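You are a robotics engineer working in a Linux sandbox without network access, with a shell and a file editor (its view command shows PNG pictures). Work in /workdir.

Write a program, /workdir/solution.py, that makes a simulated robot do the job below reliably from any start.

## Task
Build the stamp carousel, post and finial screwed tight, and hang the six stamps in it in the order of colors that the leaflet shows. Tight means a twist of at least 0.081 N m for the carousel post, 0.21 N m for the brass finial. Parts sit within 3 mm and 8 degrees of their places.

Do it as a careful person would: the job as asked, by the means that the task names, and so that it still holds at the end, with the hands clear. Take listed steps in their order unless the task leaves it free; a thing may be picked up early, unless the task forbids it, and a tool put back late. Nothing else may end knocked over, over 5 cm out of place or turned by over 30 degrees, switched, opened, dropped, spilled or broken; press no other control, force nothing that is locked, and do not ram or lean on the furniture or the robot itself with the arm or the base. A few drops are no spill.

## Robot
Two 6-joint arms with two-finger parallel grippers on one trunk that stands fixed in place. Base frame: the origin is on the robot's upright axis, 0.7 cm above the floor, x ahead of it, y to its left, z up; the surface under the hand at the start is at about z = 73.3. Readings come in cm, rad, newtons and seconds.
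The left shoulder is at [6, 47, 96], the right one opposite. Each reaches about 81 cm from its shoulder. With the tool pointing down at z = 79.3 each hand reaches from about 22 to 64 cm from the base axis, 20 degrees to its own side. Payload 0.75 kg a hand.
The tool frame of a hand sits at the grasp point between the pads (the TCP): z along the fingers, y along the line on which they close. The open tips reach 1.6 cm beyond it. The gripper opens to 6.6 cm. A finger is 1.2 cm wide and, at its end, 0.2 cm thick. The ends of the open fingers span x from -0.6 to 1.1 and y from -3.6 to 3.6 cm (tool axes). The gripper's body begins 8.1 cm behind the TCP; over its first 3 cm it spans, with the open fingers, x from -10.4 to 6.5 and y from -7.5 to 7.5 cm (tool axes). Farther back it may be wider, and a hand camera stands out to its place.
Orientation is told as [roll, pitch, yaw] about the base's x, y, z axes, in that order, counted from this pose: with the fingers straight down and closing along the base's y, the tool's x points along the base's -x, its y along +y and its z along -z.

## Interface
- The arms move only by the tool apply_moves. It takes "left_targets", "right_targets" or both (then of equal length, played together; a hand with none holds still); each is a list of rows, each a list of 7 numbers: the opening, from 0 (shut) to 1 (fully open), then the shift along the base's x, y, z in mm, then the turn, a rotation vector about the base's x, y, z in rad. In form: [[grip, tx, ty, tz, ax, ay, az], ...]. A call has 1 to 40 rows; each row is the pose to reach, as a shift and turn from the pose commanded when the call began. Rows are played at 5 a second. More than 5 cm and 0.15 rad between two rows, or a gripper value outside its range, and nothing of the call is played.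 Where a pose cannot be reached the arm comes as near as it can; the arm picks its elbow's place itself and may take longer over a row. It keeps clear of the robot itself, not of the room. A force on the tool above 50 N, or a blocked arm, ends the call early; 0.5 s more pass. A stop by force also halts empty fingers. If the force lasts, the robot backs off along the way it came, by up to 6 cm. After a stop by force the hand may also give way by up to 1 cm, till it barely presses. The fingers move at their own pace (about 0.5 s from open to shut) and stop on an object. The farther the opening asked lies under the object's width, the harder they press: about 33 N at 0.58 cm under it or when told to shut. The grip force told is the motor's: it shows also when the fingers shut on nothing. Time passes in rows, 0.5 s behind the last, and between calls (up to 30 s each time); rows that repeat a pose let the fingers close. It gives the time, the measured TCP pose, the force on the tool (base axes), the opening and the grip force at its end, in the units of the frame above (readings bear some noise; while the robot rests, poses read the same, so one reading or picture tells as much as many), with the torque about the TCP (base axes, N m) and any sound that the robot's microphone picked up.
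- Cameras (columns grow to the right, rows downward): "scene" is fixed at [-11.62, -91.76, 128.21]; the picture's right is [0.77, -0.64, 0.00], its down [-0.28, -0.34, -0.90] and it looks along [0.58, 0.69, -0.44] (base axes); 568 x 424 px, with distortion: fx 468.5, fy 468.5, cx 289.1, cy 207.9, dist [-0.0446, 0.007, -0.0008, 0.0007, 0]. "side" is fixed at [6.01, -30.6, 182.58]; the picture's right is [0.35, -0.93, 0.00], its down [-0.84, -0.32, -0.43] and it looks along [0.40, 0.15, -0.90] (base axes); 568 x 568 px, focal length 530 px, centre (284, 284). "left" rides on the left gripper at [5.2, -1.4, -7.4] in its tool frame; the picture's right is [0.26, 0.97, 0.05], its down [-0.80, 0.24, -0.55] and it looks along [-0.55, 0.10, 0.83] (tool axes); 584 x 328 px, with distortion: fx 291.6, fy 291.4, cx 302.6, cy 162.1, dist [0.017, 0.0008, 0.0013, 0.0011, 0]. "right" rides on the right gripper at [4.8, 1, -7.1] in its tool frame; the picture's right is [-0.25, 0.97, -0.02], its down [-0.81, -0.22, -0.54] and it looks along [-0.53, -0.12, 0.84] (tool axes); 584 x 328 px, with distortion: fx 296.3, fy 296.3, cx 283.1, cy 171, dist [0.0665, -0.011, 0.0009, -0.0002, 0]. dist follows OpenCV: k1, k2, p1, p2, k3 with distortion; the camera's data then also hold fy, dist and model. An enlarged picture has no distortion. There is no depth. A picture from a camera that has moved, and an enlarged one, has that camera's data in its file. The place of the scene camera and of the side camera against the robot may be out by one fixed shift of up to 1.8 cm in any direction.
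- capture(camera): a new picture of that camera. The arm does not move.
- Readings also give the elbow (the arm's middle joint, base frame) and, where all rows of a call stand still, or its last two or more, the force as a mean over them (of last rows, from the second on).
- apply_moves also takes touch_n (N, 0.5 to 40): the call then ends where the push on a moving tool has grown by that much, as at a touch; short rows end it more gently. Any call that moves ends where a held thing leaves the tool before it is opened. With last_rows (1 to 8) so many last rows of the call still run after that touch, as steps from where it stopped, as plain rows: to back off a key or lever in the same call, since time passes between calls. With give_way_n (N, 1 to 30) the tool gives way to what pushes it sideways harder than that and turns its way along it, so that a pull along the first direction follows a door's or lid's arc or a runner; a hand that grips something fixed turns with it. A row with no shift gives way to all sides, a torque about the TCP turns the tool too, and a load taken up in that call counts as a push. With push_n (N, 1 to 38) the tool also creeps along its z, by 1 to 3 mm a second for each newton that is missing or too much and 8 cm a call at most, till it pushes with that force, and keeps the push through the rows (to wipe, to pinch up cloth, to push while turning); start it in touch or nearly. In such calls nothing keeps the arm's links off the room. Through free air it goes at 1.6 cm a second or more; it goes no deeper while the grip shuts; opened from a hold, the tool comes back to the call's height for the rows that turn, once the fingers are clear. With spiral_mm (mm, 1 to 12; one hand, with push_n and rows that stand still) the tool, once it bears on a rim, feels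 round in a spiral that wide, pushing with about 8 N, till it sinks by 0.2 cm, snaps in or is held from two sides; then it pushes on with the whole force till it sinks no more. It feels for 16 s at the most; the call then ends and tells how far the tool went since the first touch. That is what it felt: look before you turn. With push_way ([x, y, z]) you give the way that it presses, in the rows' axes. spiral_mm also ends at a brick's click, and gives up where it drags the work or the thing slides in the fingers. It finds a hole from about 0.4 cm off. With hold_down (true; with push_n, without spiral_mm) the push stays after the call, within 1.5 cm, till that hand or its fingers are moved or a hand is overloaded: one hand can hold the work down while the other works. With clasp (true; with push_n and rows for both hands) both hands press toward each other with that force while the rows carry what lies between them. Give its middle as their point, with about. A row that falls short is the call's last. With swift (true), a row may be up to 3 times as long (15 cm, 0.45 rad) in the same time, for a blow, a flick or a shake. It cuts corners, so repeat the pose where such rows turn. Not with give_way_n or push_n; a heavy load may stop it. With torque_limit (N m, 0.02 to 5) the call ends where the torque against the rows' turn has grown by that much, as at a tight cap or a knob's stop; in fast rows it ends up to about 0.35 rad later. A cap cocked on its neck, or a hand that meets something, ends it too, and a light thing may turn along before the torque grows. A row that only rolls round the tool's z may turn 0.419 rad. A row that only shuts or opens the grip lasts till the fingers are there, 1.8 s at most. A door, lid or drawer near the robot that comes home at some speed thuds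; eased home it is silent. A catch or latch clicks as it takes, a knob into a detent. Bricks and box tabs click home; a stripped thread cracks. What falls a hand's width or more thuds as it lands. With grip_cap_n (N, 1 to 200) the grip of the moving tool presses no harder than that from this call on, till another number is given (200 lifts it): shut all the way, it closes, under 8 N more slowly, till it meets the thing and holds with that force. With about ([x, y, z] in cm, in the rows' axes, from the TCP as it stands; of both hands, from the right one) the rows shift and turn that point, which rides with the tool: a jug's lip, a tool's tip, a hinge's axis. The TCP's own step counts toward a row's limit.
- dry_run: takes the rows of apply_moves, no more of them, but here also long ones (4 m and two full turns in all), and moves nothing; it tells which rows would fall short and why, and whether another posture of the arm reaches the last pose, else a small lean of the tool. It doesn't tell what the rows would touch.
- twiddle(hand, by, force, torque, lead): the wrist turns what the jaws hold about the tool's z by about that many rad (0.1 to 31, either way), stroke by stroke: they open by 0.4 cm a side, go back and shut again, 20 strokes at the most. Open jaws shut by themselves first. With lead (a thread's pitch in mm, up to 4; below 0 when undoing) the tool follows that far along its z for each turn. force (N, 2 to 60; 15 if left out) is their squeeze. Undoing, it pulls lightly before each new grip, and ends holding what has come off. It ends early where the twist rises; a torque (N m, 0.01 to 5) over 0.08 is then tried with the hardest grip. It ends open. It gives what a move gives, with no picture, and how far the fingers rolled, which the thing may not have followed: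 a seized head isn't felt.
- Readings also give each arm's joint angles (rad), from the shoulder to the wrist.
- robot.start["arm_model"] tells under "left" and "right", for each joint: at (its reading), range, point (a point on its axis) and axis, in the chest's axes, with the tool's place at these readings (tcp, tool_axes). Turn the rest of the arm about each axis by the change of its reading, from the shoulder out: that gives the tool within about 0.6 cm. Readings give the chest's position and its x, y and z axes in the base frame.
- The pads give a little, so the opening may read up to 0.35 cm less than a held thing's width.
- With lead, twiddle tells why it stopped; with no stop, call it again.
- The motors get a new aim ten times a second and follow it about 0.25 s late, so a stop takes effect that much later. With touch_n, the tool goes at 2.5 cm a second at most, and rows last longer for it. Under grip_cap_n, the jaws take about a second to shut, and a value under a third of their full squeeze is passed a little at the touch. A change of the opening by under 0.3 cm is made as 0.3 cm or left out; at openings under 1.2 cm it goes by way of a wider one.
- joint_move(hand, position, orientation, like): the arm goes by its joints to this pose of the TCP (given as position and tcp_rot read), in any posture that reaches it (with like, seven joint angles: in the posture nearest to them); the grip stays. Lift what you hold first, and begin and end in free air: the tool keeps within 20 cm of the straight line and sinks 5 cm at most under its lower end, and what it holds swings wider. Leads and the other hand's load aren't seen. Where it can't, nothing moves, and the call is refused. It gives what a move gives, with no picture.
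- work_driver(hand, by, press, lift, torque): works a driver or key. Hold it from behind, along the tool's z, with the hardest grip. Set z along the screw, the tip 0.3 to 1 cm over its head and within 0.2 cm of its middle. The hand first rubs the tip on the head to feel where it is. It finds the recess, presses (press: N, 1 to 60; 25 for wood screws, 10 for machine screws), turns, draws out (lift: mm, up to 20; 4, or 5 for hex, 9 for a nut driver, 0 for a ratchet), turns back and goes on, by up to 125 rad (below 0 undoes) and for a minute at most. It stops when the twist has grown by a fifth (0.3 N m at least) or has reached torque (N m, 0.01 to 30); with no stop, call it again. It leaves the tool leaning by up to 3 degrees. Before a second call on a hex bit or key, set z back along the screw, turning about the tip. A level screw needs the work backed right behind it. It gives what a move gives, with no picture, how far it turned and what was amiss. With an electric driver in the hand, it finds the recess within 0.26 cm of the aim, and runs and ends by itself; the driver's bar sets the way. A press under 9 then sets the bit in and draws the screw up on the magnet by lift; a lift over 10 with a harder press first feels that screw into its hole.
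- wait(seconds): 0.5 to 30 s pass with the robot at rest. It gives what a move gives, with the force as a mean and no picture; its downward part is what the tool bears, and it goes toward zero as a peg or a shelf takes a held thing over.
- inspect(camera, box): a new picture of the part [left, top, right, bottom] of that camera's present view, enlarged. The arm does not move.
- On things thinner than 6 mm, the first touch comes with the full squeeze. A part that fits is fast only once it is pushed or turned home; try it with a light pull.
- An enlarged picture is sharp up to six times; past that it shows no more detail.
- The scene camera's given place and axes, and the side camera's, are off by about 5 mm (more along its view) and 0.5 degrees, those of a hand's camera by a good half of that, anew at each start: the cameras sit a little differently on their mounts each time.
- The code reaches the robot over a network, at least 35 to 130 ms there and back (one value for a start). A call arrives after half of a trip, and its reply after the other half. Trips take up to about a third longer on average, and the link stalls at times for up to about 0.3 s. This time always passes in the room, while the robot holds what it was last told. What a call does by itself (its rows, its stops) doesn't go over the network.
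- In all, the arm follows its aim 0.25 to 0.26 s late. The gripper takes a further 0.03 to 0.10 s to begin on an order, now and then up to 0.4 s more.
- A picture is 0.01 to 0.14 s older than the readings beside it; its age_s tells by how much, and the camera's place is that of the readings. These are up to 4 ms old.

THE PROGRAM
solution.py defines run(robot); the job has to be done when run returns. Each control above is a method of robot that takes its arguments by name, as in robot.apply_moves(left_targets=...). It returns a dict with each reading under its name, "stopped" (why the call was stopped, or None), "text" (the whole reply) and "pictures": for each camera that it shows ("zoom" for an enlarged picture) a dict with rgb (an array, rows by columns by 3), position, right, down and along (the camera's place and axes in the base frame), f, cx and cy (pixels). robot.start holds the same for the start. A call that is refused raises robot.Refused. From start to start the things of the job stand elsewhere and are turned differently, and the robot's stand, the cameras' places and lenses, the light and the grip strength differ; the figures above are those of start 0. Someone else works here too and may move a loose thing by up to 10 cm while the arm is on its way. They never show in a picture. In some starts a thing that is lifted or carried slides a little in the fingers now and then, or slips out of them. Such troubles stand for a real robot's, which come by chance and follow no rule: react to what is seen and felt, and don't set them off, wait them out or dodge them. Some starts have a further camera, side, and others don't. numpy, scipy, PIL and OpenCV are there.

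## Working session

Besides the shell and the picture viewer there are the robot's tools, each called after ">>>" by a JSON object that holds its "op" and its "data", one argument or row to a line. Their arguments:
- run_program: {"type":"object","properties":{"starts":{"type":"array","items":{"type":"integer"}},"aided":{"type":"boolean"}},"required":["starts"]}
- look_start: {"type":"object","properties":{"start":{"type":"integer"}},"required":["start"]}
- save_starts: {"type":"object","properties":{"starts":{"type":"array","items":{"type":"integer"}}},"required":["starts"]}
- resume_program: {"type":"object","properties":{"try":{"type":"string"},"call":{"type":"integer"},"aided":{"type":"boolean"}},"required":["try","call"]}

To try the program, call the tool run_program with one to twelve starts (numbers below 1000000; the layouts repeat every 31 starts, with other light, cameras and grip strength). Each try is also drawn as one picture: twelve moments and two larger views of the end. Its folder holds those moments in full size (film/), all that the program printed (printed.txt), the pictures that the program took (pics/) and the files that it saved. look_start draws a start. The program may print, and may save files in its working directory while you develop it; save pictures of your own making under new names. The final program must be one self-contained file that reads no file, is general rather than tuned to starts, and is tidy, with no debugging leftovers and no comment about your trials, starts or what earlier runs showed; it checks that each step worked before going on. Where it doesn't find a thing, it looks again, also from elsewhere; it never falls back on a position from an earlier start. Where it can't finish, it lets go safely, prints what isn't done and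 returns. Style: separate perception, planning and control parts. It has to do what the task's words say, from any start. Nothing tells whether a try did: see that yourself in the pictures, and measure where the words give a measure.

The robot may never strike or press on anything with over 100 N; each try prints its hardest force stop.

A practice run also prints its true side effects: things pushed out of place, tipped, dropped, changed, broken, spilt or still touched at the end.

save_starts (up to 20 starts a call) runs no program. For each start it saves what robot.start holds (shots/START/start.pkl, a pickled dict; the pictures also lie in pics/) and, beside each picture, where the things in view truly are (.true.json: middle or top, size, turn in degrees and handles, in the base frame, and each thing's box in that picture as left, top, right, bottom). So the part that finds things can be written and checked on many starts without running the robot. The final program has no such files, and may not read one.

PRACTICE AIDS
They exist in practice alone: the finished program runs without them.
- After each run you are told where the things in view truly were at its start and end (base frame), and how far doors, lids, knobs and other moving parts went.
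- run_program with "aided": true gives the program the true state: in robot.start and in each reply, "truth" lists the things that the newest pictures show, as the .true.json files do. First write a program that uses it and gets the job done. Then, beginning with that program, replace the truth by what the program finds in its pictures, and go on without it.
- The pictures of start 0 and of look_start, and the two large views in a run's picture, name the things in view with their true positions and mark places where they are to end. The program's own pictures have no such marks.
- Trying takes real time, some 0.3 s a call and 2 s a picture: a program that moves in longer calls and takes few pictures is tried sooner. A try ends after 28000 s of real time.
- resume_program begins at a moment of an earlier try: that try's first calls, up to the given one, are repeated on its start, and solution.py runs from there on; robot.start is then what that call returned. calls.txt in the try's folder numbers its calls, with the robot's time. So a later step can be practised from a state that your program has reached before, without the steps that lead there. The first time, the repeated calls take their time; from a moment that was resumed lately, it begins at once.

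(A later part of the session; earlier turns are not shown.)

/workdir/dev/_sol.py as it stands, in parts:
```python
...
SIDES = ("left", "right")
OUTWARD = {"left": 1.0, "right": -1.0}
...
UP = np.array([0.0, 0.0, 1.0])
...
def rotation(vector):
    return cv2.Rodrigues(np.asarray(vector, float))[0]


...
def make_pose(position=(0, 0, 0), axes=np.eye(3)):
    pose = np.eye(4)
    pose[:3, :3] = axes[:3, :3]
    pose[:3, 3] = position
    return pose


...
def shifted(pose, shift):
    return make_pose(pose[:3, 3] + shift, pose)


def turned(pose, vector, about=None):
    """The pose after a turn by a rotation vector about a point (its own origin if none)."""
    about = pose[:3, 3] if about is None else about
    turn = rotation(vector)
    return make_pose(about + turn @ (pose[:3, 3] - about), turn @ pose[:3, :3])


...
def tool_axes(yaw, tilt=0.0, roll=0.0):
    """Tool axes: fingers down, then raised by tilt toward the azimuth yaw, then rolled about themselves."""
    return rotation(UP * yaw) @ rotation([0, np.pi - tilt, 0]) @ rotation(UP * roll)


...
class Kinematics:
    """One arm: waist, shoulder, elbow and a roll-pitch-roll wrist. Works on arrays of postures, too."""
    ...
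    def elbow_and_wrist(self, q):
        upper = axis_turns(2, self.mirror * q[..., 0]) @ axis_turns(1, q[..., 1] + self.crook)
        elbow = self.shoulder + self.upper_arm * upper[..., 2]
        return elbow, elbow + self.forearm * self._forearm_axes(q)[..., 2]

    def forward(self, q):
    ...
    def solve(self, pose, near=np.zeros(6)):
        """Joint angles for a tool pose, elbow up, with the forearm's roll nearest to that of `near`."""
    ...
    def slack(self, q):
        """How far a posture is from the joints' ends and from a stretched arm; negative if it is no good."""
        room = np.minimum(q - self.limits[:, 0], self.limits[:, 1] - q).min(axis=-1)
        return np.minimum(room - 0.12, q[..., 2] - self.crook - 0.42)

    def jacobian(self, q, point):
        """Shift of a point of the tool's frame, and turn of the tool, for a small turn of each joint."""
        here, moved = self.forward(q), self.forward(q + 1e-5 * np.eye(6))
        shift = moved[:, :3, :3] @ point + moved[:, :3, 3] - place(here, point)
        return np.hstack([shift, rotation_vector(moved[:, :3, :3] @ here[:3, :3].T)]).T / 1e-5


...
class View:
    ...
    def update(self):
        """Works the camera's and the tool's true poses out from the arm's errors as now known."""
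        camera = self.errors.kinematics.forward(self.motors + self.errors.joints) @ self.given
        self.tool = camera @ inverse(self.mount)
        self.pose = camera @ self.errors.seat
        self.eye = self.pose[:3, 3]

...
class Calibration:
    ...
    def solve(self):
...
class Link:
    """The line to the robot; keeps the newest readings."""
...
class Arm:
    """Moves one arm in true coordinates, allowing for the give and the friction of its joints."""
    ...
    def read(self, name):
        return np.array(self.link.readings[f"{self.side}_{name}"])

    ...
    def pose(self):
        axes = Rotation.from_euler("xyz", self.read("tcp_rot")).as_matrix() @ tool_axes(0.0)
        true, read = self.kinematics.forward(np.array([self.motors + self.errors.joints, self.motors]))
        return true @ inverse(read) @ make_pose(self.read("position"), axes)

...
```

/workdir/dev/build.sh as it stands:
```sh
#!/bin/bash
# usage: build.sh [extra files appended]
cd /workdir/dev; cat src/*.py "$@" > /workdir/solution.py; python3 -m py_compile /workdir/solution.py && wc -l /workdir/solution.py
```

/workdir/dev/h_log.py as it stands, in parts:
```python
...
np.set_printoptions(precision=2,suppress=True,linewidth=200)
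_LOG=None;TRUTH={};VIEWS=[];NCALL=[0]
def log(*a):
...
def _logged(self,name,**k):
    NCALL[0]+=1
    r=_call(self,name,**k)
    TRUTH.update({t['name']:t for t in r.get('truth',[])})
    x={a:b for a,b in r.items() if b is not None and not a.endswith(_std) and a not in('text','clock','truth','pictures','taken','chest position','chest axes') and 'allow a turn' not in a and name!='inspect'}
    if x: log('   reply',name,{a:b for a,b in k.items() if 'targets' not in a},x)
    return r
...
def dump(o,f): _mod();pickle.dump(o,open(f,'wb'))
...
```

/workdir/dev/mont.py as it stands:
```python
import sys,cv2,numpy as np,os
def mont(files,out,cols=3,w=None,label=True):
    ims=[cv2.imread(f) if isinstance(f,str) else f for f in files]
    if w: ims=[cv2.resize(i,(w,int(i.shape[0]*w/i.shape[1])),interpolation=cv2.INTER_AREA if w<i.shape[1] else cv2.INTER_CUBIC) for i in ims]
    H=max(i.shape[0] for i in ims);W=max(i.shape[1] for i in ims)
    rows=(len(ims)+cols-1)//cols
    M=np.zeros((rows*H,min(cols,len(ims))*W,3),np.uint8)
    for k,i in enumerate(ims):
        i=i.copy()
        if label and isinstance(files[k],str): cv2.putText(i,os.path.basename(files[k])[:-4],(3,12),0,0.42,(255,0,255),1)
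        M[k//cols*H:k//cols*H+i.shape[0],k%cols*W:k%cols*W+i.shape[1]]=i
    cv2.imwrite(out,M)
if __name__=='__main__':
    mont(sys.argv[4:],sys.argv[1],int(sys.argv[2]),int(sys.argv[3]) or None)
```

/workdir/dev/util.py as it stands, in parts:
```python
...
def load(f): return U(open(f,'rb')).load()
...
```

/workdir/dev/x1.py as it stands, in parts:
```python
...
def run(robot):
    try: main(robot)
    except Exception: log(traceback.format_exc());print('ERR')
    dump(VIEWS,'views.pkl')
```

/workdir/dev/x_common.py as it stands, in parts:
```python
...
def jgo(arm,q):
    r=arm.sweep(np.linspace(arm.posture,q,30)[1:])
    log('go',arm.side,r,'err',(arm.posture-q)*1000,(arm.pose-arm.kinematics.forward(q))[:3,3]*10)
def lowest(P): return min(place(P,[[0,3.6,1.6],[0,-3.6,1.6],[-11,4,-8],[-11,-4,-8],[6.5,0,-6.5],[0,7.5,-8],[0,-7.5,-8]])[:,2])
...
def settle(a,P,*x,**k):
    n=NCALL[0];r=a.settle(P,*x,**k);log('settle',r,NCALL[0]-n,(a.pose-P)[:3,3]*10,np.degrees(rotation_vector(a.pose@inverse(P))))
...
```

```bash
cd /workdir; python3 dev/fric.py 2>&1 | cut -c1-330; python3 - <<'E'
import pickle,numpy as np
np.set_printoptions(precision=1,suppress=True,linewidth=200)
for r in ('004_start4','004_start7'):
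    s=pickle.load(open(f'runs/{r}/log.pkl','rb'))[0];print(s['left_tcp_rot'],s['right_tcp_rot'])
m,log=pickle.load(open('runs/006_start4/log.pkl','rb'))
for l in log[0:60:1]: print(l[0],(l[1]-l[3])*1000,(l[2]-l[3])*1000,l[4])
E
```

```text
005_start4 {'right hand out of reach, approached as far as the arm can': 'row 5 (row 5: joint 5 at its end (1 is at the shoulder); short by 1.7 cm and 0.105 rad)'}
005_start4 {'right hand out of reach, approached as far as the arm can': "row 6 (row 6: the arm can't take that pose from this posture; short by 1.8 cm and 0.087 rad)"}
005_start4 {'right hand out of reach, approached as far as the arm can': 'row 4 (row 4: the arm is stretched; short by 2.6 cm and 0.087 rad)'}
005_start4 {'right hand out of reach, approached as far as the arm can': 'row 8 (row 8: joint 5 at its end (1 is at the shoulder); short by 0.8 cm and 0.122 rad)'}
005_start4 {'right hand out of reach, approached as far as the arm can': 'row 6 (row 6: the arm is stretched; short by 1.1 cm and 0.052 rad)'}
004_start4 left dead [ 3.21 11.22  7.3   6.78  3.6   2.89] sag [ -0.01   2.98 -17.94 -11.49] off [-3.01 -2.87  5.5 ] [ 23.32 -16.95   7.44] rms [1323.97  438.91  947.19 7034.93  831.22 6299.08]
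004_start4 right dead [ 3.53 11.72  8.14  3.08  2.48  4.17] sag [ 1.65  2.35 -2.21 -2.75] off [ 0.62 -0.02  7.86] [-17.92 -27.2    3.82] rms [ 3.85 13.72  5.2   2.59  4.53  4.47]
004_start7 left dead [ 5.34 11.9   9.24  3.01  5.22  8.77] sag [  2.99  -1.78 -13.35  -1.77] off [-2.13  3.16  3.86] [ 15.44 -17.21   5.45] rms [ 1773.97  1056.16  2294.86 16028.86  1782.62 15426.64]
004_start7 right dead [ 3.17 13.56  7.89  2.92  4.34  4.08] sag [ 2.52  1.94  3.77 -2.32] off [0.3  0.37 8.79] [-17.84 -28.92  -0.08] rms [ 1.8  12.89  3.4   2.74  3.07  3.05]
004_start16 left dead [ 1.37 10.07  8.87  3.89  3.8   6.83] sag [  0.16  -1.61 -21.43  22.5 ] off [-4.74 -1.33 -2.41] [16.11 -5.54 11.92] rms [ 3536.66  6524.81  3346.03 15175.4   3346.03 20341.1 ]
004_start16 right dead [ 2.38 12.04  5.04  2.31  2.19  2.36] sag [ 2.28  0.97 14.81 19.46] off [0.57 0.95 9.94] [-17.92 -31.23  -2.05] rms [ 3.94 12.73  6.23  2.36  5.23  4.01]
004_start19 left dead [52.15 16.98  4.55 -3.86 20.64  5.52] sag [   6.91   13.36   52.98 -101.85] off [15.19 14.01 38.92] [-22.88 -80.32 -19.77] rms [13068.97  2560.44   504.91  5849.86  2921.84 20192.  ]
004_start19 right dead [ 2.95 13.86  5.76  2.54  3.76  3.  ] sag [ 2.53  0.74  6.48 10.19] off [-0.28 -0.76  7.78] [-16.51 -26.46  -1.05] rms [ 1.77 12.88  3.47  2.58  3.05  3.64]
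[ 0.    5.4   4.28  0.28  0.24 -0.  ]
[0.01, 0.009, 0.0] [-0.012, 0.009, 0.002]
[0.011, 0.009, -0.002] [-0.011, 0.009, 0.0]
go [ 0.  0.  0. -0.  0.  0.] [ -2.7 -16.9  18.5  14.4  -2.6  -3.4] [-6.0, -4.8, 2.3]
j0 [ 2.  0.  0. -0.  0.  0.] [ -2.6 -16.5  17.9  14.1  -3.3  -3.3] [-7.0, -7.9, 1.5]
j0 [ 4.  0.  0. -0.  0.  0.] [ -2.6 -16.5  17.9  14.1  -3.3  -3.3] [-8.1, -9.9, -0.8]
j0 [ 6.  0.  0. -0.  0.  0.] [ -2.4 -16.5  17.8  14.1  -3.3  -3.1] [-6.1, -8.9, -0.3]
j0 [ 8.  0.  0. -0.  0.  0.] [ -0.1 -16.   17.   14.1  -3.   -3.8] [-5.0, -6.0, -0.1]
j0 [10.  0.  0. -0.  0.  0.] [  1.1 -15.4  16.6  14.1  -3.2  -4.6] [-4.6, -7.4, 0.6]
j0 [12.  0.  0. -0.  0.  0.] [  4.6 -16.4  17.7  14.1  -3.2  -5.1] [-2.8, -4.1, 1.6]
j0 [14.  0.  0. -0.  0.  0.] [  6.4 -16.4  18.3  13.6  -5.8  -4.2] [-2.4, -2.3, 2.5]
j0 [16.  0.  0. -0.  0.  0.] [  7.2 -16.5  18.5  13.5  -5.9  -1.5] [0.4, -1.3, 2.5]
j0 [18.  0.  0. -0.  0.  0.] [  6.9 -16.8  18.7  15.5  -6.3  -8. ] [-5.6, -8.3, 0.6]
j0 [20.  0.  0. -0.  0.  0.] [  8.7 -17.4  20.   16.5  -7.3  -7.3] [-3.0, -4.0, 2.2]
j0 [22.  0.  0. -0.  0.  0.] [ 10.4 -16.5  17.9  16.5  -6.1  -5.7] [-3.7, -6.3, 1.1]
j0 [24.  0.  0. -0.  0.  0.] [ 15.9 -14.9  18.9  11.1  -1.9  -6.5] [-13.4, -18.5, -5.7]
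j0 [22.  0.  0. -0.  0.  0.] [ 15.8 -12.3  11.1  11.1   3.3  -6.4] [-14.6, -18.6, -4.7]
j0 [20.  0.  0. -0.  0.  0.] [ 15.8 -12.3  11.1  11.1   3.3  -6.4] [-12.7, -17.1, -4.4]
j0 [18.  0.  0. -0.  0.  0.] [ 15.9 -12.   10.6  11.1   3.5  -6.3] [-12.7, -16.9, -4.6]
j0 [16.  0.  0. -0.  0.  0.] [ 14.9 -12.2  10.8  10.1   3.6  -4.2] [-6.9, -8.6, -0.3]
j0 [14.  0.  0. -0.  0.  0.] [ 14.5 -12.5  11.7  10.1   3.1  -4.6] [-6.8, -7.8, -1.1]
j0 [12.  0.  0. -0.  0.  0.] [  9.7 -10.8   8.9  10.4   5.2  -5.5] [-10.0, -10.8, -1.6]
j0 [10.  0.  0. -0.  0.  0.] [  9.  -11.8   7.6   9.8   5.6  -4.1] [-15.3, -17.8, -5.7]
j0 [ 8.  0.  0. -0.  0.  0.] [ 3.9 -9.6  4.2 12.7  6.  -8.5] [-15.2, -17.6, -6.1]
j0 [ 6.  0.  0. -0.  0.  0.] [ 2.7 -8.8  3.2 12.2  4.3 -9.7] [3.6, 3.9, 5.9]
j0 [ 4.  0.  0. -0.  0.  0.] [  2.5 -10.4   5.8  11.1  -0.7  -5.8] [5.1, 5.2, 5.7]
j0 [ 2.  0.  0. -0.  0.  0.] [  0.1 -10.7   5.6  11.1  -0.2  -7.2] [2.7, 3.8, 4.1]
j0 [ 0.  0.  0. -0.  0.  0.] [ -1.6 -10.4   5.5  11.1  -0.3  -6.9] [1.8, 2.7, 3.8]
j0 [-2.  0.  0. -0.  0.  0.] [ -3.7 -10.1   4.3  11.1   0.5  -7. ] [1.8, 3.2, 5.0]
j0 [-4.  0.  0. -0.  0.  0.] [-5.9 -8.7  2.  13.5  2.9 -5.4] [1.2, 1.2, 3.2]
j0 [-6.  0.  0. -0.  0.  0.] [-9.7 -9.8  4.  14.9 -0.4 -6.4] [3.6, 6.0, 5.4]
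j0 [-8.  0.  0. -0.  0.  0.] [-13.9  -9.9   5.1  14.9  -1.5  -7.7] [2.8, 4.3, 4.9]
j1 [-8.  2.  0. -0.  0.  0.] [-13.7 -10.3   5.8  14.4  -3.7  -7.5] [1.3, 4.0, 4.9]
j1 [-8.  4.  0. -0.  0.  0.] [-14.1  -9.7   4.7  14.9  -1.3  -7.8] [0.5, 1.6, 3.8]
j1 [-8.  6.  0. -0.  0.  0.] [-14.1  -9.6   4.9  14.9  -1.6  -7.8] [-2.4, -0.9, 3.5]
j1 [-8.  8.  0. -0.  0.  0.] [-13.7  -5.1   3.6  14.7   1.5  -7.4] [-7.7, -8.6, -0.7]
j1 [-8. 10.  0. -0.  0.  0.] [-13.5  -1.5   3.6  14.7   5.2  -7.1] [-8.8, -11.7, -1.7]
j1 [-8. 12.  0. -0.  0.  0.] [-13.2  -0.4   4.9  14.7   2.9  -6.9] [-7.5, -8.4, -0.2]
j1 [-8. 14.  0. -0.  0.  0.] [-13.1   1.    2.4  14.7   3.9  -6.8] [1.4, 1.6, 5.3]
j1 [-8. 16.  0. -0.  0.  0.] [-14.3   0.4   5.8  16.   -1.4  -8.2] [0.0, 0.3, 4.8]
j1 [-8. 18.  0. -0.  0.  0.] [-13.9   5.7   5.3  15.5  -0.8  -7.8] [-8.8, -10.3, -1.4]
j1 [-8. 20.  0. -0.  0.  0.] [-14.    9.7   6.9  15.1   3.1  -7.8] [-11.7, -13.9, -2.3]
j1 [-8. 22.  0. -0.  0.  0.] [-13.8  10.1   6.6  15.1   3.   -7.6] [-7.7, -8.8, -0.1]
j1 [-8. 24.  0. -0.  0.  0.] [-13.3   9.6   7.7  14.4  -3.7  -6.1] [2.6, 2.5, 6.1]
j1 [-8. 22.  0. -0.  0.  0.] [-13.3   9.6   7.7  14.4  -3.7  -6.1] [-2.8, -2.3, 2.2]
j1 [-8. 20.  0. -0.  0.  0.] [-13.3   9.6   7.7  14.4  -3.7  -6.1] [-4.8, -5.9, 0.2]
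j1 [-8. 18.  0. -0.  0.  0.] [-13.3   9.6   6.8  14.8   2.3  -7.1] [-9.1, -9.8, -2.2]
j1 [-8. 16.  0. -0.  0.  0.] [-13.3   9.6   6.8  12.9   2.9  -6.8] [-8.8, -10.4, -3.2]
j1 [-8. 14.  0. -0.  0.  0.] [-14.2   9.9   3.6  13.9   9.6  -7.8] [-7.3, -9.2, -3.1]
j1 [-8. 12.  0. -0.  0.  0.] [-13.9   9.8   3.7  13.1   6.7  -7.4] [1.2, 1.3, 1.6]
j1 [-8. 10.  0. -0.  0.  0.] [-13.9   9.8   3.7  13.1   6.7  -7.4] [-1.6, -1.9, -1.1]
j1 [-8.  8.  0. -0.  0.  0.] [-13.9   8.7   6.6  14.5   2.4  -7.7] [3.0, 3.7, 2.5]
j1 [-8.  6.  0. -0.  0.  0.] [-13.9   8.7   6.6  14.5   2.4  -7.7] [-1.7, -2.6, -0.9]
j1 [-8.  4.  0. -0.  0.  0.] [-13.9   8.7   6.6  14.5   2.4  -7.7] [-2.6, -3.5, -2.0]
j1 [-8.  2.  0. -0.  0.  0.] [-14.3   9.6   5.1  15.9   0.6  -8.2] [5.7, 5.6, 2.2]
j1 [-8.  0.  0. -0.  0.  0.] [-13.7   8.2   7.3  14.4  -1.9  -7.5] [3.9, 3.3, 0.0]
j1 [-8. -2.  0. -0.  0.  0.] [-13.5   8.9   6.3  14.    0.7  -7.2] [-7.4, -8.0, -5.7]
j1 [-8. -4.  0. -0.  0.  0.] [-13.7   8.7   6.5  14.5   2.5  -7.4] [-6.2, -7.6, -5.5]
j1 [-8. -6.  0. -0.  0.  0.] [-13.7   9.7   4.9  14.    1.3  -7.4] [9.5, 10.9, 0.0]
j1 [-8. -8.  0. -0.  0.  0.] [-13.6   9.9   4.5  13.2  -1.5  -6.2] [5.8, 6.1, -2.1]
j2 [-8. -8.  2. -0.  0.  0.] [-14.1   8.9   7.8  13.2  -3.8  -6.7] [13.9, 15.9, 2.3]
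j2 [-8. -8.  4. -0.  0.  0.] [-14.    9.1   9.2  13.7  -3.5  -6.7] [13.0, 15.9, 1.6]
j2 [-8. -8.  6. -0.  0.  0.] [-13.8  10.5   9.5  14.5  -2.3  -7.6] [13.8, 16.4, 2.0]
```

```bash
cd /workdir/dev; python3 - <<'E'
s=open('h_log.py').read()
s=s.replace("VIEWS=[];","VIEWS=[];CALLS=[];").replace("    TRUTH.update({t['name']:t for t in r.get","    CALLS.append((NCALL[0],name,k,{a:b for a,b in r.items() if a not in('pictures','text')}))\n    TRUTH.update({t['name']:t for t in r.get")
open('h_log.py','w').write(s)
s=open('x1.py').read().replace("dump(VIEWS,'views.pkl')","dump(VIEWS,'views.pkl');dump(({a:b for a,b in robot.start.items() if a!='pictures'},CALLS),'calls.pkl')");open('x1.py','w').write(s)
E
cat > x2.py <<'E'
def main(robot):
    link=Link(robot);L,R=[Arm(link,s) for s in SIDES];rng=np.random.default_rng(1)
    for a in (L,R):
        jgo(a,a.kinematics.solve(shifted(a.pose,UP*(106-a.pose[2,3]))))
        a.home=a.kinematics.solve(make_pose([34,45*OUTWARD[a.side],104],tool_axes(0,.2)));jgo(a,a.home)
    for a in (R,L):
      n=0
      while n<24:
        X=rng.uniform([28,-10,95],[46,35,102])*[1,OUTWARD[a.side],1];P=make_pose(X,tool_axes(rng.uniform(-3,3),rng.choice([0,0,.5,.9]),rng.uniform(-3,3)));q=a.kinematics.solve(P)
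        if a.kinematics.slack(q)<.05 or q[4]<.4 or lowest(P)<93: continue
        n+=1;jgo(a,q)
        if n%3==0:
            for i in range(3): settle(a,shifted(P,rng.normal(0,.15,3)))
      jgo(a,a.home)
E
./build.sh h_log.py x_common.py x1.py x2.py
```

```text
1068 /workdir/solution.py
```

>>> {"op": "run_program", "data": {
  "starts": [4,7,16],
  "aided": true
}}

```text
start 4: the program ran to its end; ended at 505 s after 236 calls; force stops 0; side effects: none; picture: runs/010_start4/film.png
truly, at the start (base frame, cm): carousel foot middle [46.1, -9.4, 76.1], turned 108.0 degrees; stamp holder disc middle [46.1, -43.6, 75.9], turned 42.0 degrees; white office stamp middle [49.8, 17.0, 78.5], turned 34.0 degrees; yellow office stamp middle [30.0, 26.6, 78.5], turned -141.0 degrees; green office stamp middle [42.1, 11.6, 78.5], turned -73.0 degrees; blue office stamp middle [48.5, 26.6, 78.5], turned 177.0 degrees; red office stamp middle [42.7, 19.1, 78.5], turned -30.0 degrees; black office stamp middle [27.9, 19.5, 78.5], turned -1.0 degrees; carousel post middle [32.1, -32.2, 81.5], turned 63.0 degrees; brass finial middle [34.9, -39.9, 76.1], turned -29.0 degrees; stamp board middle [39.4, 22.0, 74.8], turned -50.0 degrees; carousel leaflet middle [69.4, -7.9, 87.8], turned -89.0 degrees; carousel board middle [38.9, -42.8, 75.3], turned -101.0 degrees
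truly, at the end (base frame, cm): carousel foot middle [46.1, -9.4, 76.1], turned 108.0 degrees; stamp holder disc middle [46.1, -43.6, 75.9], turned 42.0 degrees; white office stamp middle [49.8, 17.0, 78.5], turned 34.0 degrees; yellow office stamp middle [30.0, 26.6, 78.5], turned -141.0 degrees; green office stamp middle [42.1, 11.6, 78.5], turned -73.0 degrees; blue office stamp middle [48.5, 26.6, 78.5], turned 177.0 degrees; red office stamp middle [42.7, 19.1, 78.5], turned -30.0 degrees; black office stamp middle [27.9, 19.5, 78.5], turned -1.0 degrees; carousel post middle [32.1, -32.2, 81.5], turned 63.0 degrees; brass finial middle [34.9, -39.9, 76.1], turned -29.0 degrees; carousel board middle [38.9, -42.8, 75.3], turned -101.0 degrees; stamp board middle [39.4, 22.0, 74.8], turned -50.0 degrees

start 7: the program ran to its end; ended at 477 s after 208 calls; force stops 0; side effects: none; picture: runs/010_start7/film.png
truly, at the start (base frame, cm): carousel foot middle [45.1, -2.2, 76.2], turned 99.0 degrees; stamp holder disc middle [47.4, -36.3, 76.0], turned 83.0 degrees; red office stamp middle [36.1, 9.7, 78.6], turned 137.0 degrees; yellow office stamp middle [40.9, 15.3, 78.6], turned 162.0 degrees; green office stamp middle [56.0, 32.1, 77.9], turned -90.0 degrees; blue office stamp middle [47.2, 28.0, 78.6], turned -99.0 degrees; white office stamp middle [42.6, 9.1, 78.6], turned 173.0 degrees; black office stamp middle [28.6, 31.0, 78.6], turned 150.0 degrees; carousel post middle [31.9, -37.1, 81.5], turned 172.0 degrees; brass finial middle [33.2, -53.8, 76.2], turned -176.0 degrees; stamp board middle [36.6, 19.6, 75.0], turned -91.0 degrees; carousel leaflet middle [69.3, -9.4, 87.9], turned -91.0 degrees; carousel board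 middle [40.3, -47.1, 75.4], turned -92.0 degrees
truly, at the end (base frame, cm): carousel foot middle [45.1, -2.2, 76.2], turned 99.0 degrees; stamp holder disc middle [47.4, -36.3, 76.0], turned 83.0 degrees; red office stamp middle [36.1, 9.7, 78.6], turned 137.0 degrees; yellow office stamp middle [40.9, 15.3, 78.6], turned 162.0 degrees; green office stamp middle [56.0, 32.1, 77.9], turned -90.0 degrees; blue office stamp middle [47.2, 28.0, 78.6], turned -99.0 degrees; white office stamp middle [42.6, 9.1, 78.6], turned 173.0 degrees; black office stamp middle [28.6, 31.0, 78.6], turned 150.0 degrees; carousel post middle [31.9, -37.1, 81.5], turned 172.0 degrees; brass finial middle [33.2, -53.8, 76.2], turned -176.0 degrees; carousel board middle [40.3, -47.1, 75.4], turned -92.0 degrees; stamp board middle [36.6, 19.6, 75.0], turned -91.0 degrees

start 16: the program ran to its end; ended at 535 s after 260 calls; force stops 0; side effects: none; picture: runs/010_start16/film.png
truly, at the start (base frame, cm): carousel foot middle [45.4, -11.0, 75.3], turned -33.0 degrees; stamp holder disc middle [49.0, -49.9, 75.1], turned 123.0 degrees; white office stamp middle [41.0, 33.6, 77.6], turned -18.0 degrees; yellow office stamp middle [44.9, 36.1, 77.6], turned -38.0 degrees; green office stamp middle [30.8, 30.4, 77.6], turned -8.0 degrees; blue office stamp middle [57.6, 14.9, 77.0], turned -140.0 degrees; red office stamp middle [41.1, 15.8, 77.6], turned -77.0 degrees; black office stamp middle [57.9, 26.2, 77.0], turned 114.0 degrees; carousel post middle [44.3, -32.7, 80.6], turned -82.0 degrees; brass finial middle [28.2, -44.7, 74.7], turned -61.0 degrees; stamp board middle [40.2, 26.7, 74.0], turned -86.0 degrees; carousel leaflet middle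 [72.6, -8.9, 87.0], turned -90.0 degrees
truly, at the end (base frame, cm): carousel foot middle [45.4, -11.0, 75.3], turned -33.0 degrees; stamp holder disc middle [49.0, -49.9, 75.1], turned 123.0 degrees; white office stamp middle [41.0, 33.6, 77.6], turned -18.0 degrees; yellow office stamp middle [44.9, 36.1, 77.6], turned -38.0 degrees; green office stamp middle [30.8, 30.4, 77.6], turned -8.0 degrees; blue office stamp middle [57.6, 14.9, 77.0], turned -140.0 degrees; red office stamp middle [41.1, 15.8, 77.6], turned -77.0 degrees; black office stamp middle [57.9, 26.2, 77.0], turned 114.0 degrees; carousel post middle [44.3, -32.7, 80.6], turned -82.0 degrees; brass finial middle [28.2, -44.7, 74.7], turned -61.0 degrees; carousel board middle [48.8, -43.2, 74.5], turned -104.0 degrees; stamp board middle [40.2, 26.7, 74.0], turned -86.0 degrees
```

```bash
cd /workdir/dev; cat > t3.py <<'E'
from util import *
def series(d,side):
    start,C=load(d+'/calls.pkl');kin=Kinematics(start['arm_model'][side],np.round(start['chest position'],1))
    def meas(r): return make_pose(r[side+'_position'],Rotation.from_euler('xyz',r[side+'_tcp_rot']).as_matrix()@tool_axes(0.))
    cmd=make_pose(start[side+'_position'],tool_axes(0.));out=[]
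    for n,name,k,r in C:
        if side+'_targets' not in k: continue
        P=[shifted(turned(cmd,x[4:]),np.array(x[1:4])/10) for x in k[side+'_targets']];cmd=P[-1]
        out.append((np.array(P),kin.solve(meas(r)),np.array(r[side+'_ft_force']),np.array(r[side+'_moment']),np.array(r[side+'_joint angles'])[Kinematics.JOINTS]))
    return kin,out,kin.solve(meas(start))
def grav(kin,q):
    def U(q):
        e,w=kin.elbow_and_wrist(q);P=kin.forward(q)
        return np.stack([e[...,2],w[...,2]-e[...,2],P[...,2,2]*30,P[...,2,0]*30],-1)/30
    return (U(q+1e-5*np.eye(6))-U(q))/1e-5
if __name__=='__main__':
 for d in sorted(glob.glob('../runs/010*')):
  for side in SIDES:
    kin,S,q0=series(d,side);Q=np.array([s[1] for s in S]);G=np.array([grav(kin,q) for q in Q])
    def res(x):
        lead=np.zeros(6);prev=q0;R=[]
        for (P,q,*_),g in zip(S,G):
            P=P.copy();P[:,:3,3]+=x[:3];A=kin.solve(P);D=(x[3:9]+x[9:15]*abs(g@[1,1,.2,0]))/1000
            for a in A: lead=np.clip(lead+a-prev,-D,D);prev=a
            R.append((A[-1]-q-lead)*1000-(g*x[15:].reshape(6,4)).sum(1))
        return np.array(R)
    f=least_squares(lambda x:np.r_[res(x).ravel(),x[9:]*.02],np.r_[0,0,0,[3.]*6,np.zeros(30)],loss='soft_l1',max_nfev=12)
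    print(d,side,'off',f.x[:3],'D',f.x[3:9],f.x[10:14],'rms',res(f.x).std(0));print('    ',*f.x[15:].reshape(6,4)[1:5].round(0))
    print('    q-motors',(Q-np.array([s[4] for s in S])).std(0)*1000)
E
python3 t3.py; cat ../runs/010*/log.txt | grep settle | awk '{print $3,$4}' | sort | uniq -c; grep -h reply ../runs/010*/log.txt | head
```

```text
../runs/010_start16 left off [-0.22  0.34  0.87] D [3.01 7.48 3.39 3.08 3.45 3.69] [7.35 0.63 3.11 0.11] rms [4.33 4.01 5.47 5.92 7.57 7.56]
     [14. 26.  8.  2.] [-0. -4.  1. -5.] [ 0. -0.  7.  9.] [  0.   0. -16.  12.]
    q-motors [0.77 0.81 1.17 1.56 1.42 1.6 ]
../runs/010_start16 right off [-0.03  0.03  1.  ] D [2.83 6.43 5.4  2.45 2.06 2.15] [8.78 2.11 0.23 0.3 ] rms [4.14 4.65 6.55 7.59 7.71 7.35]
     [11. 15. -2.  5.] [-0.  8. -2. -5.] [-0.  0.  0.  9.] [-0.  0.  3.  7.]
    q-motors [0.69 0.85 1.19 1.01 1.26 1.17]
../runs/010_start4 left off [-0.03  0.13  0.77] D [3.07 7.79 4.66 3.47 3.11 3.44] [ 5.78  1.44  0.19 -0.07] rms [2.74 5.39 5.57 7.85 5.7  9.4 ]
     [ 5. 13.  3. -1.] [-0.  3.  2. -3.] [0. 0. 2. 5.] [-0.  0. -1.  2.]
    q-motors [0.7  0.81 1.07 1.33 1.33 1.28]
../runs/010_start4 right off [-0.11 -0.08  0.96] D [2.22 4.19 9.49 2.03 2.17 2.87] [10.6  -2.32  0.34  0.54] rms [3.16 4.31 6.48 4.88 6.05 5.  ]
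     [ 7. 20. -4.  2.] [-0.  7. -5. -9.] [-0. -0.  3.  6.] [-0. -0. 28. 11.]
    q-motors [0.85 0.84 1.19 1.05 1.21 1.08]
../runs/010_start7 left off [0.05 0.07 0.76] D [3.13 5.1  4.76 3.15 3.48 2.55] [2.   1.68 0.06 0.01] rms [ 2.61 11.06  5.98 12.4   6.67 14.02]
     [ 2.  5.  1. -0.] [ 0.  2.  1. -1.] [-0.  0.  1.  2.] [-0. -0. -1.  1.]
    q-motors [0.81 0.77 1.12 1.37 1.33 1.31]
../runs/010_start7 right off [-0.02  0.05  0.8 ] D [2.52 7.99 3.74 2.08 5.81 2.62] [7.51 1.93 2.   1.64] rms [3.14 4.18 6.05 5.1  6.   5.69]
     [11. 16. -3.  3.] [ 0.  8. -7. -7.] [-0. -0.  6.  9.] [-0.  0. 15.  7.]
    q-motors [0.71 0.92 1.28 1.21 1.26 1.18]
     20 False 8
      2 True 0
     24 True 1
     27 True 2
     34 True 3
     16 True 4
      8 True 5
      8 True 6
      5 True 7
```

```bash
cd /workdir/dev; cat > t4.py <<'E'
from t3 import *
np.set_printoptions(formatter={'float':'{:6.1f}'.format})
kin,S,q0=series('../runs/010_start16','right');pa=q0;pq=q0
for P,q,F,M,m in S[:62]:
    a=kin.solve(shifted(P[-1],[0,0,.95]));J=kin.jacobian(q,np.zeros(3));tau=-(J[:3].T@F/100+J[3:].T@M)
    print('%2d'%len(P),'dA',np.clip((a-pa)*1000,-99,99),'dq',np.clip((q-pq)*1000,-99,99),'lag',(a-q)*1000,'tau',tau[:3]);pa=a;pq=q
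E
python3 t4.py
```

```text
 6 dA [  -0.1   37.0  -99.0    0.2   99.0   -0.4] dq [  -0.3   33.7  -99.0    1.7   99.0   -2.1] lag [   0.2    3.3  -28.1   -1.4   22.1    1.7] tau [  -0.2   -2.1   -5.6]
17 dA [ -99.0  -99.0   99.0   -3.9  -99.0  -99.0] dq [ -99.0  -99.0   99.0    2.7  -99.0  -99.0] lag [   3.0  -18.3    2.1   -8.0   -5.2    3.2] tau [  -0.5    0.2    4.3]
31 dA [  99.0   99.0  -99.0    7.1  -79.6  -99.0] dq [  99.0   99.0  -99.0   -2.6  -64.9  -99.0] lag [   2.2   -7.6    0.1    1.8  -19.9   -4.2] tau [   0.2   -0.8   -4.1]
14 dA [  99.0   99.0  -99.0  -41.4   99.0   99.0] dq [  99.0   99.0  -99.0  -29.8   99.0   99.0] lag [   6.8   -3.8   -8.7   -9.8   -4.3   10.2] tau [   0.6   -2.9   -6.3]
11 dA [  99.0  -75.8  -12.8    7.5   38.5   99.0] dq [  99.0  -41.9   -2.8    6.3   23.9   99.0] lag [   7.9  -37.7  -18.6   -8.6   10.3    3.3] tau [   0.1   -2.3   -0.1]
 3 dA [ -16.1  -13.5   23.8   20.8   -3.9  -16.0] dq [  -8.0   -5.4    8.1   13.9    0.1  -13.5] lag [  -0.2  -45.9   -2.9   -1.6    6.2    0.9] tau [  -0.6    1.8    6.3]
 3 dA [  -2.5  -10.2   20.2    7.6   -7.9    6.0] dq [  -5.0   -9.3   16.1   13.8   -1.5    0.4] lag [   2.3  -46.7    1.3   -7.8   -0.2    6.5] tau [  -0.3    1.8    6.3]
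 3 dA [   8.1   -6.0   14.2  -11.3  -15.1   -0.0] dq [   4.0   -4.3   12.4   -6.8  -10.7    4.9] lag [   6.4  -48.5    3.1  -12.3   -4.6    1.6] tau [   0.2    2.4    6.6]
 3 dA [  -7.8   -5.3    8.5    3.9  -10.4   -8.6] dq [  -1.1  -13.4   20.7    1.0  -19.3  -11.9] lag [  -0.3  -40.4   -9.1   -9.3    4.2    4.9] tau [  -0.7    0.7    4.2]
 3 dA [  -0.5   45.4  -14.2    0.1   -0.8   13.3] dq [  -1.7    2.2   -4.2   -1.7   -2.1   16.0] lag [   1.0    2.8  -19.1   -7.6    5.6    2.2] tau [  -0.8   -1.2   -3.9]
 3 dA [   5.1    1.2   -6.2    5.3    9.9  -14.1] dq [   0.1    9.4  -12.6    3.6    8.6   -7.4] lag [   6.0   -5.4  -12.6   -5.9    6.9   -4.6] tau [  -0.0   -2.7   -5.9]
 3 dA [   2.2  -44.4  -10.2   -7.9    7.2   -1.3] dq [   2.7   -5.4  -18.5   -4.9   11.3   -8.1] lag [   5.4  -44.4   -4.4   -8.8    2.8    2.2] tau [   0.1    1.2    5.4]
 3 dA [  -6.5   45.6   28.3    9.0  -13.0   13.0] dq [  -3.0    8.4   16.4   11.6   -7.7    8.8] lag [   1.9   -7.2    7.5  -11.5   -2.4    6.4] tau [  -0.2    1.4    0.2]
 3 dA [   5.0  -46.4  -20.2  -14.1   11.6   -8.3] dq [   0.7   -6.7   -3.2  -13.8    4.7   -4.4] lag [   6.2  -46.9   -9.5  -11.8    4.4    2.5] tau [   0.2   -3.6   -1.8]
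 3 dA [   1.3    1.0   13.4   11.0  -10.6    8.9] dq [   3.2   -7.6    8.7    0.7   -9.1    5.4] lag [   4.2  -38.4   -4.8   -1.6    2.9    6.0] tau [   0.4    2.2    6.0]
 3 dA [  -6.9   45.4    5.9    4.5   -3.7   -8.6] dq [  -3.3    7.7    9.5   11.5   -9.2   -1.6] lag [   0.7   -0.7   -8.4   -8.5    8.4   -1.0] tau [  -0.6    3.0    2.4]
 3 dA [   1.4  -43.5  -28.0  -12.7   18.3   -1.7] dq [  -0.6   -3.1  -14.3  -14.1   16.2   -2.8] lag [   2.7  -41.1  -22.1   -7.1   10.4    0.1] tau [   0.1   -3.1   -1.6]
 3 dA [  -5.7   -4.0   36.0   12.9  -20.0   -3.8] dq [  -3.3   -6.0   26.7   13.8  -16.5   -3.2] lag [   0.2  -39.1  -12.8   -8.0    7.0   -0.6] tau [   0.1    2.1    6.3]
 3 dA [  -2.0   -2.7    8.7  -12.3   -7.2   -2.1] dq [  -3.8   -3.4    6.3   -4.7   -7.3   -6.4] lag [   2.0  -38.5  -10.4  -15.7    7.1    3.7] tau [  -0.7    1.0    4.7]
 3 dA [   7.9   -1.3    6.0   -1.9   -3.1   10.5] dq [  -0.0    0.4    3.4   -1.1   -2.9    4.8] lag [   9.9  -40.1   -7.8  -16.5    6.9    9.4] tau [   0.2   -1.3    1.0]
 3 dA [   1.8   -2.1    3.6   -0.7   -1.2   -0.3] dq [   2.2   -0.3   -1.8   -3.1    2.8    3.8] lag [   9.5  -41.9   -2.4  -14.1    2.8    5.3] tau [   0.1    2.2    6.1]
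18 dA [  22.7   99.0  -55.4   38.2  -48.8  -99.0] dq [  27.0   99.0  -71.8   28.5  -21.5  -99.0] lag [   5.2  -19.4   14.0   -4.4  -24.5   -1.0] tau [   1.0   -2.8   -6.1]
40 dA [  99.0  -99.0   99.0  -99.0  -99.0   99.0] dq [  99.0  -99.0   99.0  -99.0  -99.0   99.0] lag [  -1.7  -45.7    3.1    9.2  -11.6   -4.2] tau [  -1.5    1.2    5.9]
10 dA [  99.0  -99.0   99.0  -99.0   99.0  -99.0] dq [  99.0  -99.0   99.0  -99.0   99.0  -99.0] lag [  -0.6  -40.1    0.8    1.8    0.6   -6.0] tau [  -1.6   -1.1    2.7]
 3 dA [  -7.4   46.6    7.0   -9.0  -12.4   24.0] dq [  -0.5   10.9   12.9   -8.4  -11.9   22.8] lag [  -7.5   -4.4   -5.1    1.3    0.2   -4.8] tau [  -0.7    1.7    1.4]
 3 dA [  -0.7    1.5  -19.0   -1.4   13.7   -9.4] dq [  -3.1    2.5  -11.0   -3.1   10.2   -8.4] lag [  -5.1   -5.4  -13.0    3.0    3.7   -5.8] tau [   1.6   -0.2   -3.7]
 3 dA [   8.1    0.7   -0.9    8.8    1.6   11.8] dq [   0.9    0.7   -3.2    2.1    1.6   -0.3] lag [   2.1   -5.4  -10.8    9.7    3.8    6.3] tau [   1.3    0.5   -1.8]
 3 dA [   1.0    0.5    6.1    1.2    1.1    6.0] dq [   2.2    0.8   -1.5    6.5    3.3    9.4] lag [   0.9   -5.7   -3.1    4.4    1.6    2.9] tau [   1.5    0.9   -1.0]
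 3 dA [  -5.8    0.4    6.7  -10.5   -4.5   -9.5] dq [  -0.4    1.3    1.4   -4.9    1.2   -2.5] lag [  -4.4   -6.6    2.2   -1.2   -4.2   -4.1] tau [  -1.0    1.3    1.8]
 3 dA [   8.2  -40.8    4.7    8.4    7.6   12.2] dq [   3.0  -10.1   11.3   -0.9    1.0    9.4] lag [   0.8  -37.3   -4.4    8.0    2.5   -1.3] tau [  -2.2   -1.3    3.3]
 3 dA [   1.2   38.6    1.9    2.0   -9.9  -10.1] dq [   0.1    5.2    1.7    3.6   -1.2   -5.5] lag [   1.9   -3.9   -4.2    6.4   -6.2   -6.0] tau [   0.1    1.0   -0.0]
 3 dA [   1.1  -37.9  -14.3   -7.5   -0.6    7.5] dq [   3.6   -7.5   -1.9   -4.6   -6.0    4.9] lag [  -0.7  -34.4  -16.7    3.5   -0.8   -3.3] tau [  -0.5   -2.2    0.4]
 3 dA [  -8.3   39.5   13.7    8.0    7.9   -9.7] dq [  -3.9   10.3   -0.8    6.7    5.6  -11.0] lag [  -5.1   -5.2   -2.1    4.8    1.5   -2.0] tau [   1.2    0.7   -1.7]
 3 dA [   4.6  -39.7  -13.4   -9.2    1.7   13.8] dq [   0.3   -5.0    2.2   -7.3   -0.1   15.7] lag [  -0.9  -39.9  -17.7    2.9    3.2   -3.9] tau [   0.0   -2.3   -0.6]
 3 dA [   2.3   -0.3   -1.4    9.6   -3.6  -13.8] dq [   1.9   -2.4   -5.1    4.4    1.8   -9.8] lag [  -0.4  -37.9  -13.9    8.2   -2.1   -7.9] tau [   0.6   -2.7   -1.9]
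 3 dA [ -12.8   42.1   14.8   -9.1  -16.2   -1.3] dq [  -5.0    9.7    3.0   -3.4  -12.4    0.3] lag [  -8.3   -5.5   -2.2    2.4   -5.9   -9.5] tau [  -0.1    1.7    1.4]
 3 dA [  -3.1  -37.9  -14.0    0.3    8.8   -0.7] dq [  -5.9   -4.2   -1.5   -0.9    3.4   -7.2] lag [  -5.5  -39.2  -14.7    3.7   -0.5   -3.0] tau [  -0.2   -2.8   -1.5]
 3 dA [   8.8   37.2    2.4    4.9   -8.5   12.6] dq [   3.8   -0.7   -1.7    0.8   -8.8   10.6] lag [  -0.5   -1.3  -10.6    7.8   -0.2   -1.0] tau [   1.0    0.8   -0.7]
 3 dA [  -3.6    2.3   12.4    0.1   11.9  -10.5] dq [   1.2    3.1    8.5    2.5    7.7   -1.3] lag [  -5.3   -2.1   -6.7    5.4    4.0  -10.3] tau [  -0.1    1.4    1.3]
 3 dA [  -5.5  -11.2  -16.9   -6.2   -5.8   -3.0] dq [  -3.7    1.1  -12.5   -0.8    4.7  -11.0] lag [  -7.1  -14.4  -11.1   -0.0   -6.5   -2.3] tau [   1.1   -0.9   -3.1]
40 dA [ -99.0  -99.0   99.0   99.0  -99.0  -99.0] dq [ -99.0  -99.0   99.0   99.0  -99.0  -99.0] lag [  -5.7  -34.4   12.4   12.5  -17.1  -11.7] tau [   0.9   -0.4    3.7]
 1 dA [   0.0    0.0    0.0    0.0    0.0    0.0] dq [   0.0    0.0    0.0    0.0    0.0    0.0] lag [  -5.7  -34.4   12.4   12.5  -17.1  -11.7] tau [   0.7   -0.3    3.8]
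40 dA [  99.0   54.9  -99.0  -99.0   66.2   99.0] dq [  99.0   28.1  -97.6  -99.0   50.7   99.0] lag [  -3.6   -7.6  -12.0    8.2   -1.6   -4.4] tau [   0.0   -0.9   -2.6]
 1 dA [   0.0    0.0    0.0    0.0    0.0    0.0] dq [   1.5   -0.3    0.4   -2.7   -0.6    3.1] lag [  -5.1   -7.3  -12.4   11.0   -1.1   -7.5] tau [   0.4   -0.9   -2.3]
 9 dA [  40.4   99.0  -99.0    0.9  -27.1  -99.0] dq [  34.6   99.0  -99.0    2.9  -30.1  -99.0] lag [   0.6    1.9  -13.6    9.0    2.0  -10.5] tau [   0.3   -1.1   -4.5]
 3 dA [  15.8  -48.9   15.6  -12.7   17.1   23.5] dq [  16.1  -14.4    1.7  -10.2   10.7   11.3] lag [   0.3  -32.6    0.4    6.5    8.4    1.7] tau [   0.2    0.2    4.7]
 3 dA [   0.7   -2.5    7.4   -3.8   -8.9    7.7] dq [   2.3   -7.1   12.1   -0.9   -1.0   12.5] lag [  -1.3  -28.0   -4.3    3.6    0.5   -3.1] tau [   0.3    0.4    4.9]
 3 dA [  -7.4   36.7  -11.7   -3.0   -5.3  -10.0] dq [  -0.2   -0.0    3.8   -7.3  -11.6    1.3] lag [  -8.5    8.7  -19.7    7.9    6.8  -14.4] tau [  -0.3    0.3   -2.0]
 3 dA [  -9.8    3.5   12.7    9.3   -3.0  -13.0] dq [ -12.4    7.5    2.4    8.3   -4.0  -16.1] lag [  -5.9    4.7   -9.4    8.9    7.9  -11.3] tau [  -0.8    1.8    1.9]
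 3 dA [   9.6    0.8   -5.9   -9.7   -2.0    8.8] dq [   4.2    4.0   -0.3   -2.0    0.3   -0.4] lag [  -0.5    1.6  -15.0    1.3    5.5   -2.1] tau [   0.2   -0.6   -2.9]
 3 dA [  -0.9  -35.6   -8.2   -1.9   -1.1    3.5] dq [   2.8   -2.0   -7.5   -9.3   -1.4    8.8] lag [  -4.2  -32.0  -15.7    8.8    5.8   -7.4] tau [   0.4   -2.9   -1.7]
 3 dA [  -8.5   -0.8   15.9   12.6    1.5  -10.1] dq [  -4.3   -4.7    6.8   11.3   -0.2   -8.7] lag [  -8.3  -28.0   -6.6   10.0    7.4   -8.8] tau [   0.0   -0.0    4.2]
22 dA [ -99.0   90.9   99.0   99.0  -99.0  -99.0] dq [ -99.0   68.8   99.0   99.0  -99.0  -99.0] lag [  -0.1   -6.0   -2.0   -3.2   -6.3    2.0] tau [  -0.7    2.1    1.1]
22 dA [  99.0   99.0  -99.0  -99.0   99.0   99.0] dq [  99.0   99.0  -99.0  -99.0   99.0   99.0] lag [  -0.0    2.7  -20.0    4.8   13.6    4.2] tau [   0.4   -1.5   -5.0]
40 dA [  99.0  -99.0   99.0    0.3  -29.2  -99.0] dq [  99.0  -99.0   99.0    4.5    8.9  -99.0] lag [   2.0  -49.8   19.2    0.5  -24.4   -7.3] tau [   0.5    0.6    5.0]
 3 dA [ -15.3  -21.5   38.4   12.0  -41.9  -15.5] dq [  -7.5  -25.6   42.9    7.5  -41.4  -19.6] lag [  -5.8  -45.7   14.7    5.1  -25.0   -3.2] tau [  -0.3    0.1    4.5]
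 3 dA [  -2.1   -3.1    8.5    5.0  -17.1    8.1] dq [  -3.4   -2.1    5.2    5.4  -16.0    3.0] lag [  -4.5  -46.7   18.0    4.8  -26.2    1.9] tau [  -0.4    0.4    4.8]
 3 dA [   3.7   -2.5    5.0    0.6   -3.5   -6.6] dq [   0.3   -1.3    4.9    4.4   -4.4   -0.3] lag [  -1.0  -47.8   18.1    1.0  -25.2   -4.5] tau [  -0.5    0.5    4.9]
 3 dA [  -5.1   -3.6    3.2   -9.8    0.3   -5.2] dq [  -4.0   -5.5    7.5   -3.4   -8.1  -12.6] lag [  -2.1  -45.9   13.8   -5.4  -16.8    2.9] tau [  -0.2    0.3    4.8]
 3 dA [   7.9    0.8  -11.9   -0.9   11.1   14.3] dq [   2.4   -1.7   -3.9   -7.4   12.5   12.3] lag [   3.3  -43.4    5.7    1.2  -18.2    4.9] tau [   0.2   -3.1   -2.5]
 3 dA [  -1.1   37.1   11.8   12.7  -12.7   -9.6] dq [   2.3    0.4    8.1    8.4  -12.4   -3.7] lag [  -0.1   -6.7    9.4    5.5  -18.5   -0.9] tau [   0.1    2.2    2.0]
 3 dA [  -8.3    1.2  -14.6   -7.7   10.0   -0.1] dq [  -4.2    6.1   -7.3   -1.6    7.4   -4.0] lag [  -4.2  -11.6    2.1   -0.6  -15.9    2.9] tau [  -0.2   -1.2   -4.7]
```

```bash
cd /workdir/dev; cat > t4.py <<'E'
from t3 import *
for d in sorted(glob.glob('../runs/010*')):
  for side in SIDES:
    kin,S,q0=series(d,side);Q=np.array([s[1] for s in S]);G=np.array([grav(kin,q) for q in Q])
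    def res(x):
        lead=np.zeros(6);prev=q0;R=[];T=make_pose([0,0,0],rotation(x[15:18]/1000))
        for (P,q,*_),g in zip(S,G):
            P=P@T;P[:,:3,3]+=x[:3];A=kin.solve(P);t=g@[1,.7,.15,-.015];D=(x[3:9]+x[9:15]*abs(t))/1000
            for a in A: lead=np.clip(lead+a-prev,-D,D);prev=a
            R.append((A[-1]-q-lead)*1000-t*x[18:24])
        return np.array(R)
    f=least_squares(lambda x:np.r_[res(x).ravel(),x[9:]*.03],np.r_[0,0,.8,[3.]*6,0,10,np.zeros(8),14,np.zeros(4)],loss='soft_l1',f_scale=3,max_nfev=25)
    print(d[-7:],side,'off',f.x[:3],f.x[15:18],'D',f.x[3:9],f.x[10:14],'sag',f.x[19:23],'rms',res(f.x).std(0))
E
python3 t4.py
```

```text
start16 left off [-0.05  0.07  0.7 ] [ 6.21 -5.99  0.31] D [ 3.02  7.24 -1.37  2.45  3.11  4.36] [ 9.38  8.84 10.81  1.79] sag [19.84  5.8  41.24 47.4 ] rms [2.   2.75 3.61 4.37 3.12 5.29]
start16 right off [0.03 0.02 1.04] [-7.88 -7.55 -0.66] D [3.2  4.49 1.24 2.09 2.8  2.2 ] [11.21  7.93  8.59 -2.91] sag [18.3  10.33 47.95 28.04] rms [1.76 2.71 4.22 2.71 3.53 3.62]
_start4 left off [-0.03  0.04  0.78] [ 4.8  -5.    0.05] D [ 2.77  7.12 17.3   2.51  3.76  3.45] [  8.46 -15.79  -8.67  -3.37] sag [18.02 10.58 48.72 13.59] rms [1.91 3.01 4.   3.38 3.54 4.03]
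_start4 right off [-0.01 -0.03  0.91] [-5.35 -5.   -1.61] D [2.92 8.57 3.28 1.57 2.28 3.9 ] [ 8.75  6.59 18.83 22.86] sag [18.82  8.96 39.49 20.26] rms [1.78 2.98 3.45 2.38 3.04 3.33]
_start7 left off [ 0.05 -0.05  0.9 ] [ 6.42 -5.52  1.75] D [2.91 5.54 5.12 2.26 3.48 4.05] [10.38  3.27 11.19  7.48] sag [17.83 10.54 41.18 17.04] rms [1.38 2.81 3.41 3.26 3.51 4.2 ]
_start7 right off [0.04 0.05 0.8 ] [-5.44 -5.78 -1.  ] D [ 2.74  7.11 -8.35  1.23  3.54  3.15] [ 9.9  21.43 17.99 15.75] sag [18.81  7.59 49.73 19.37] rms [1.48 2.97 3.18 2.3  3.27 3.53]
```

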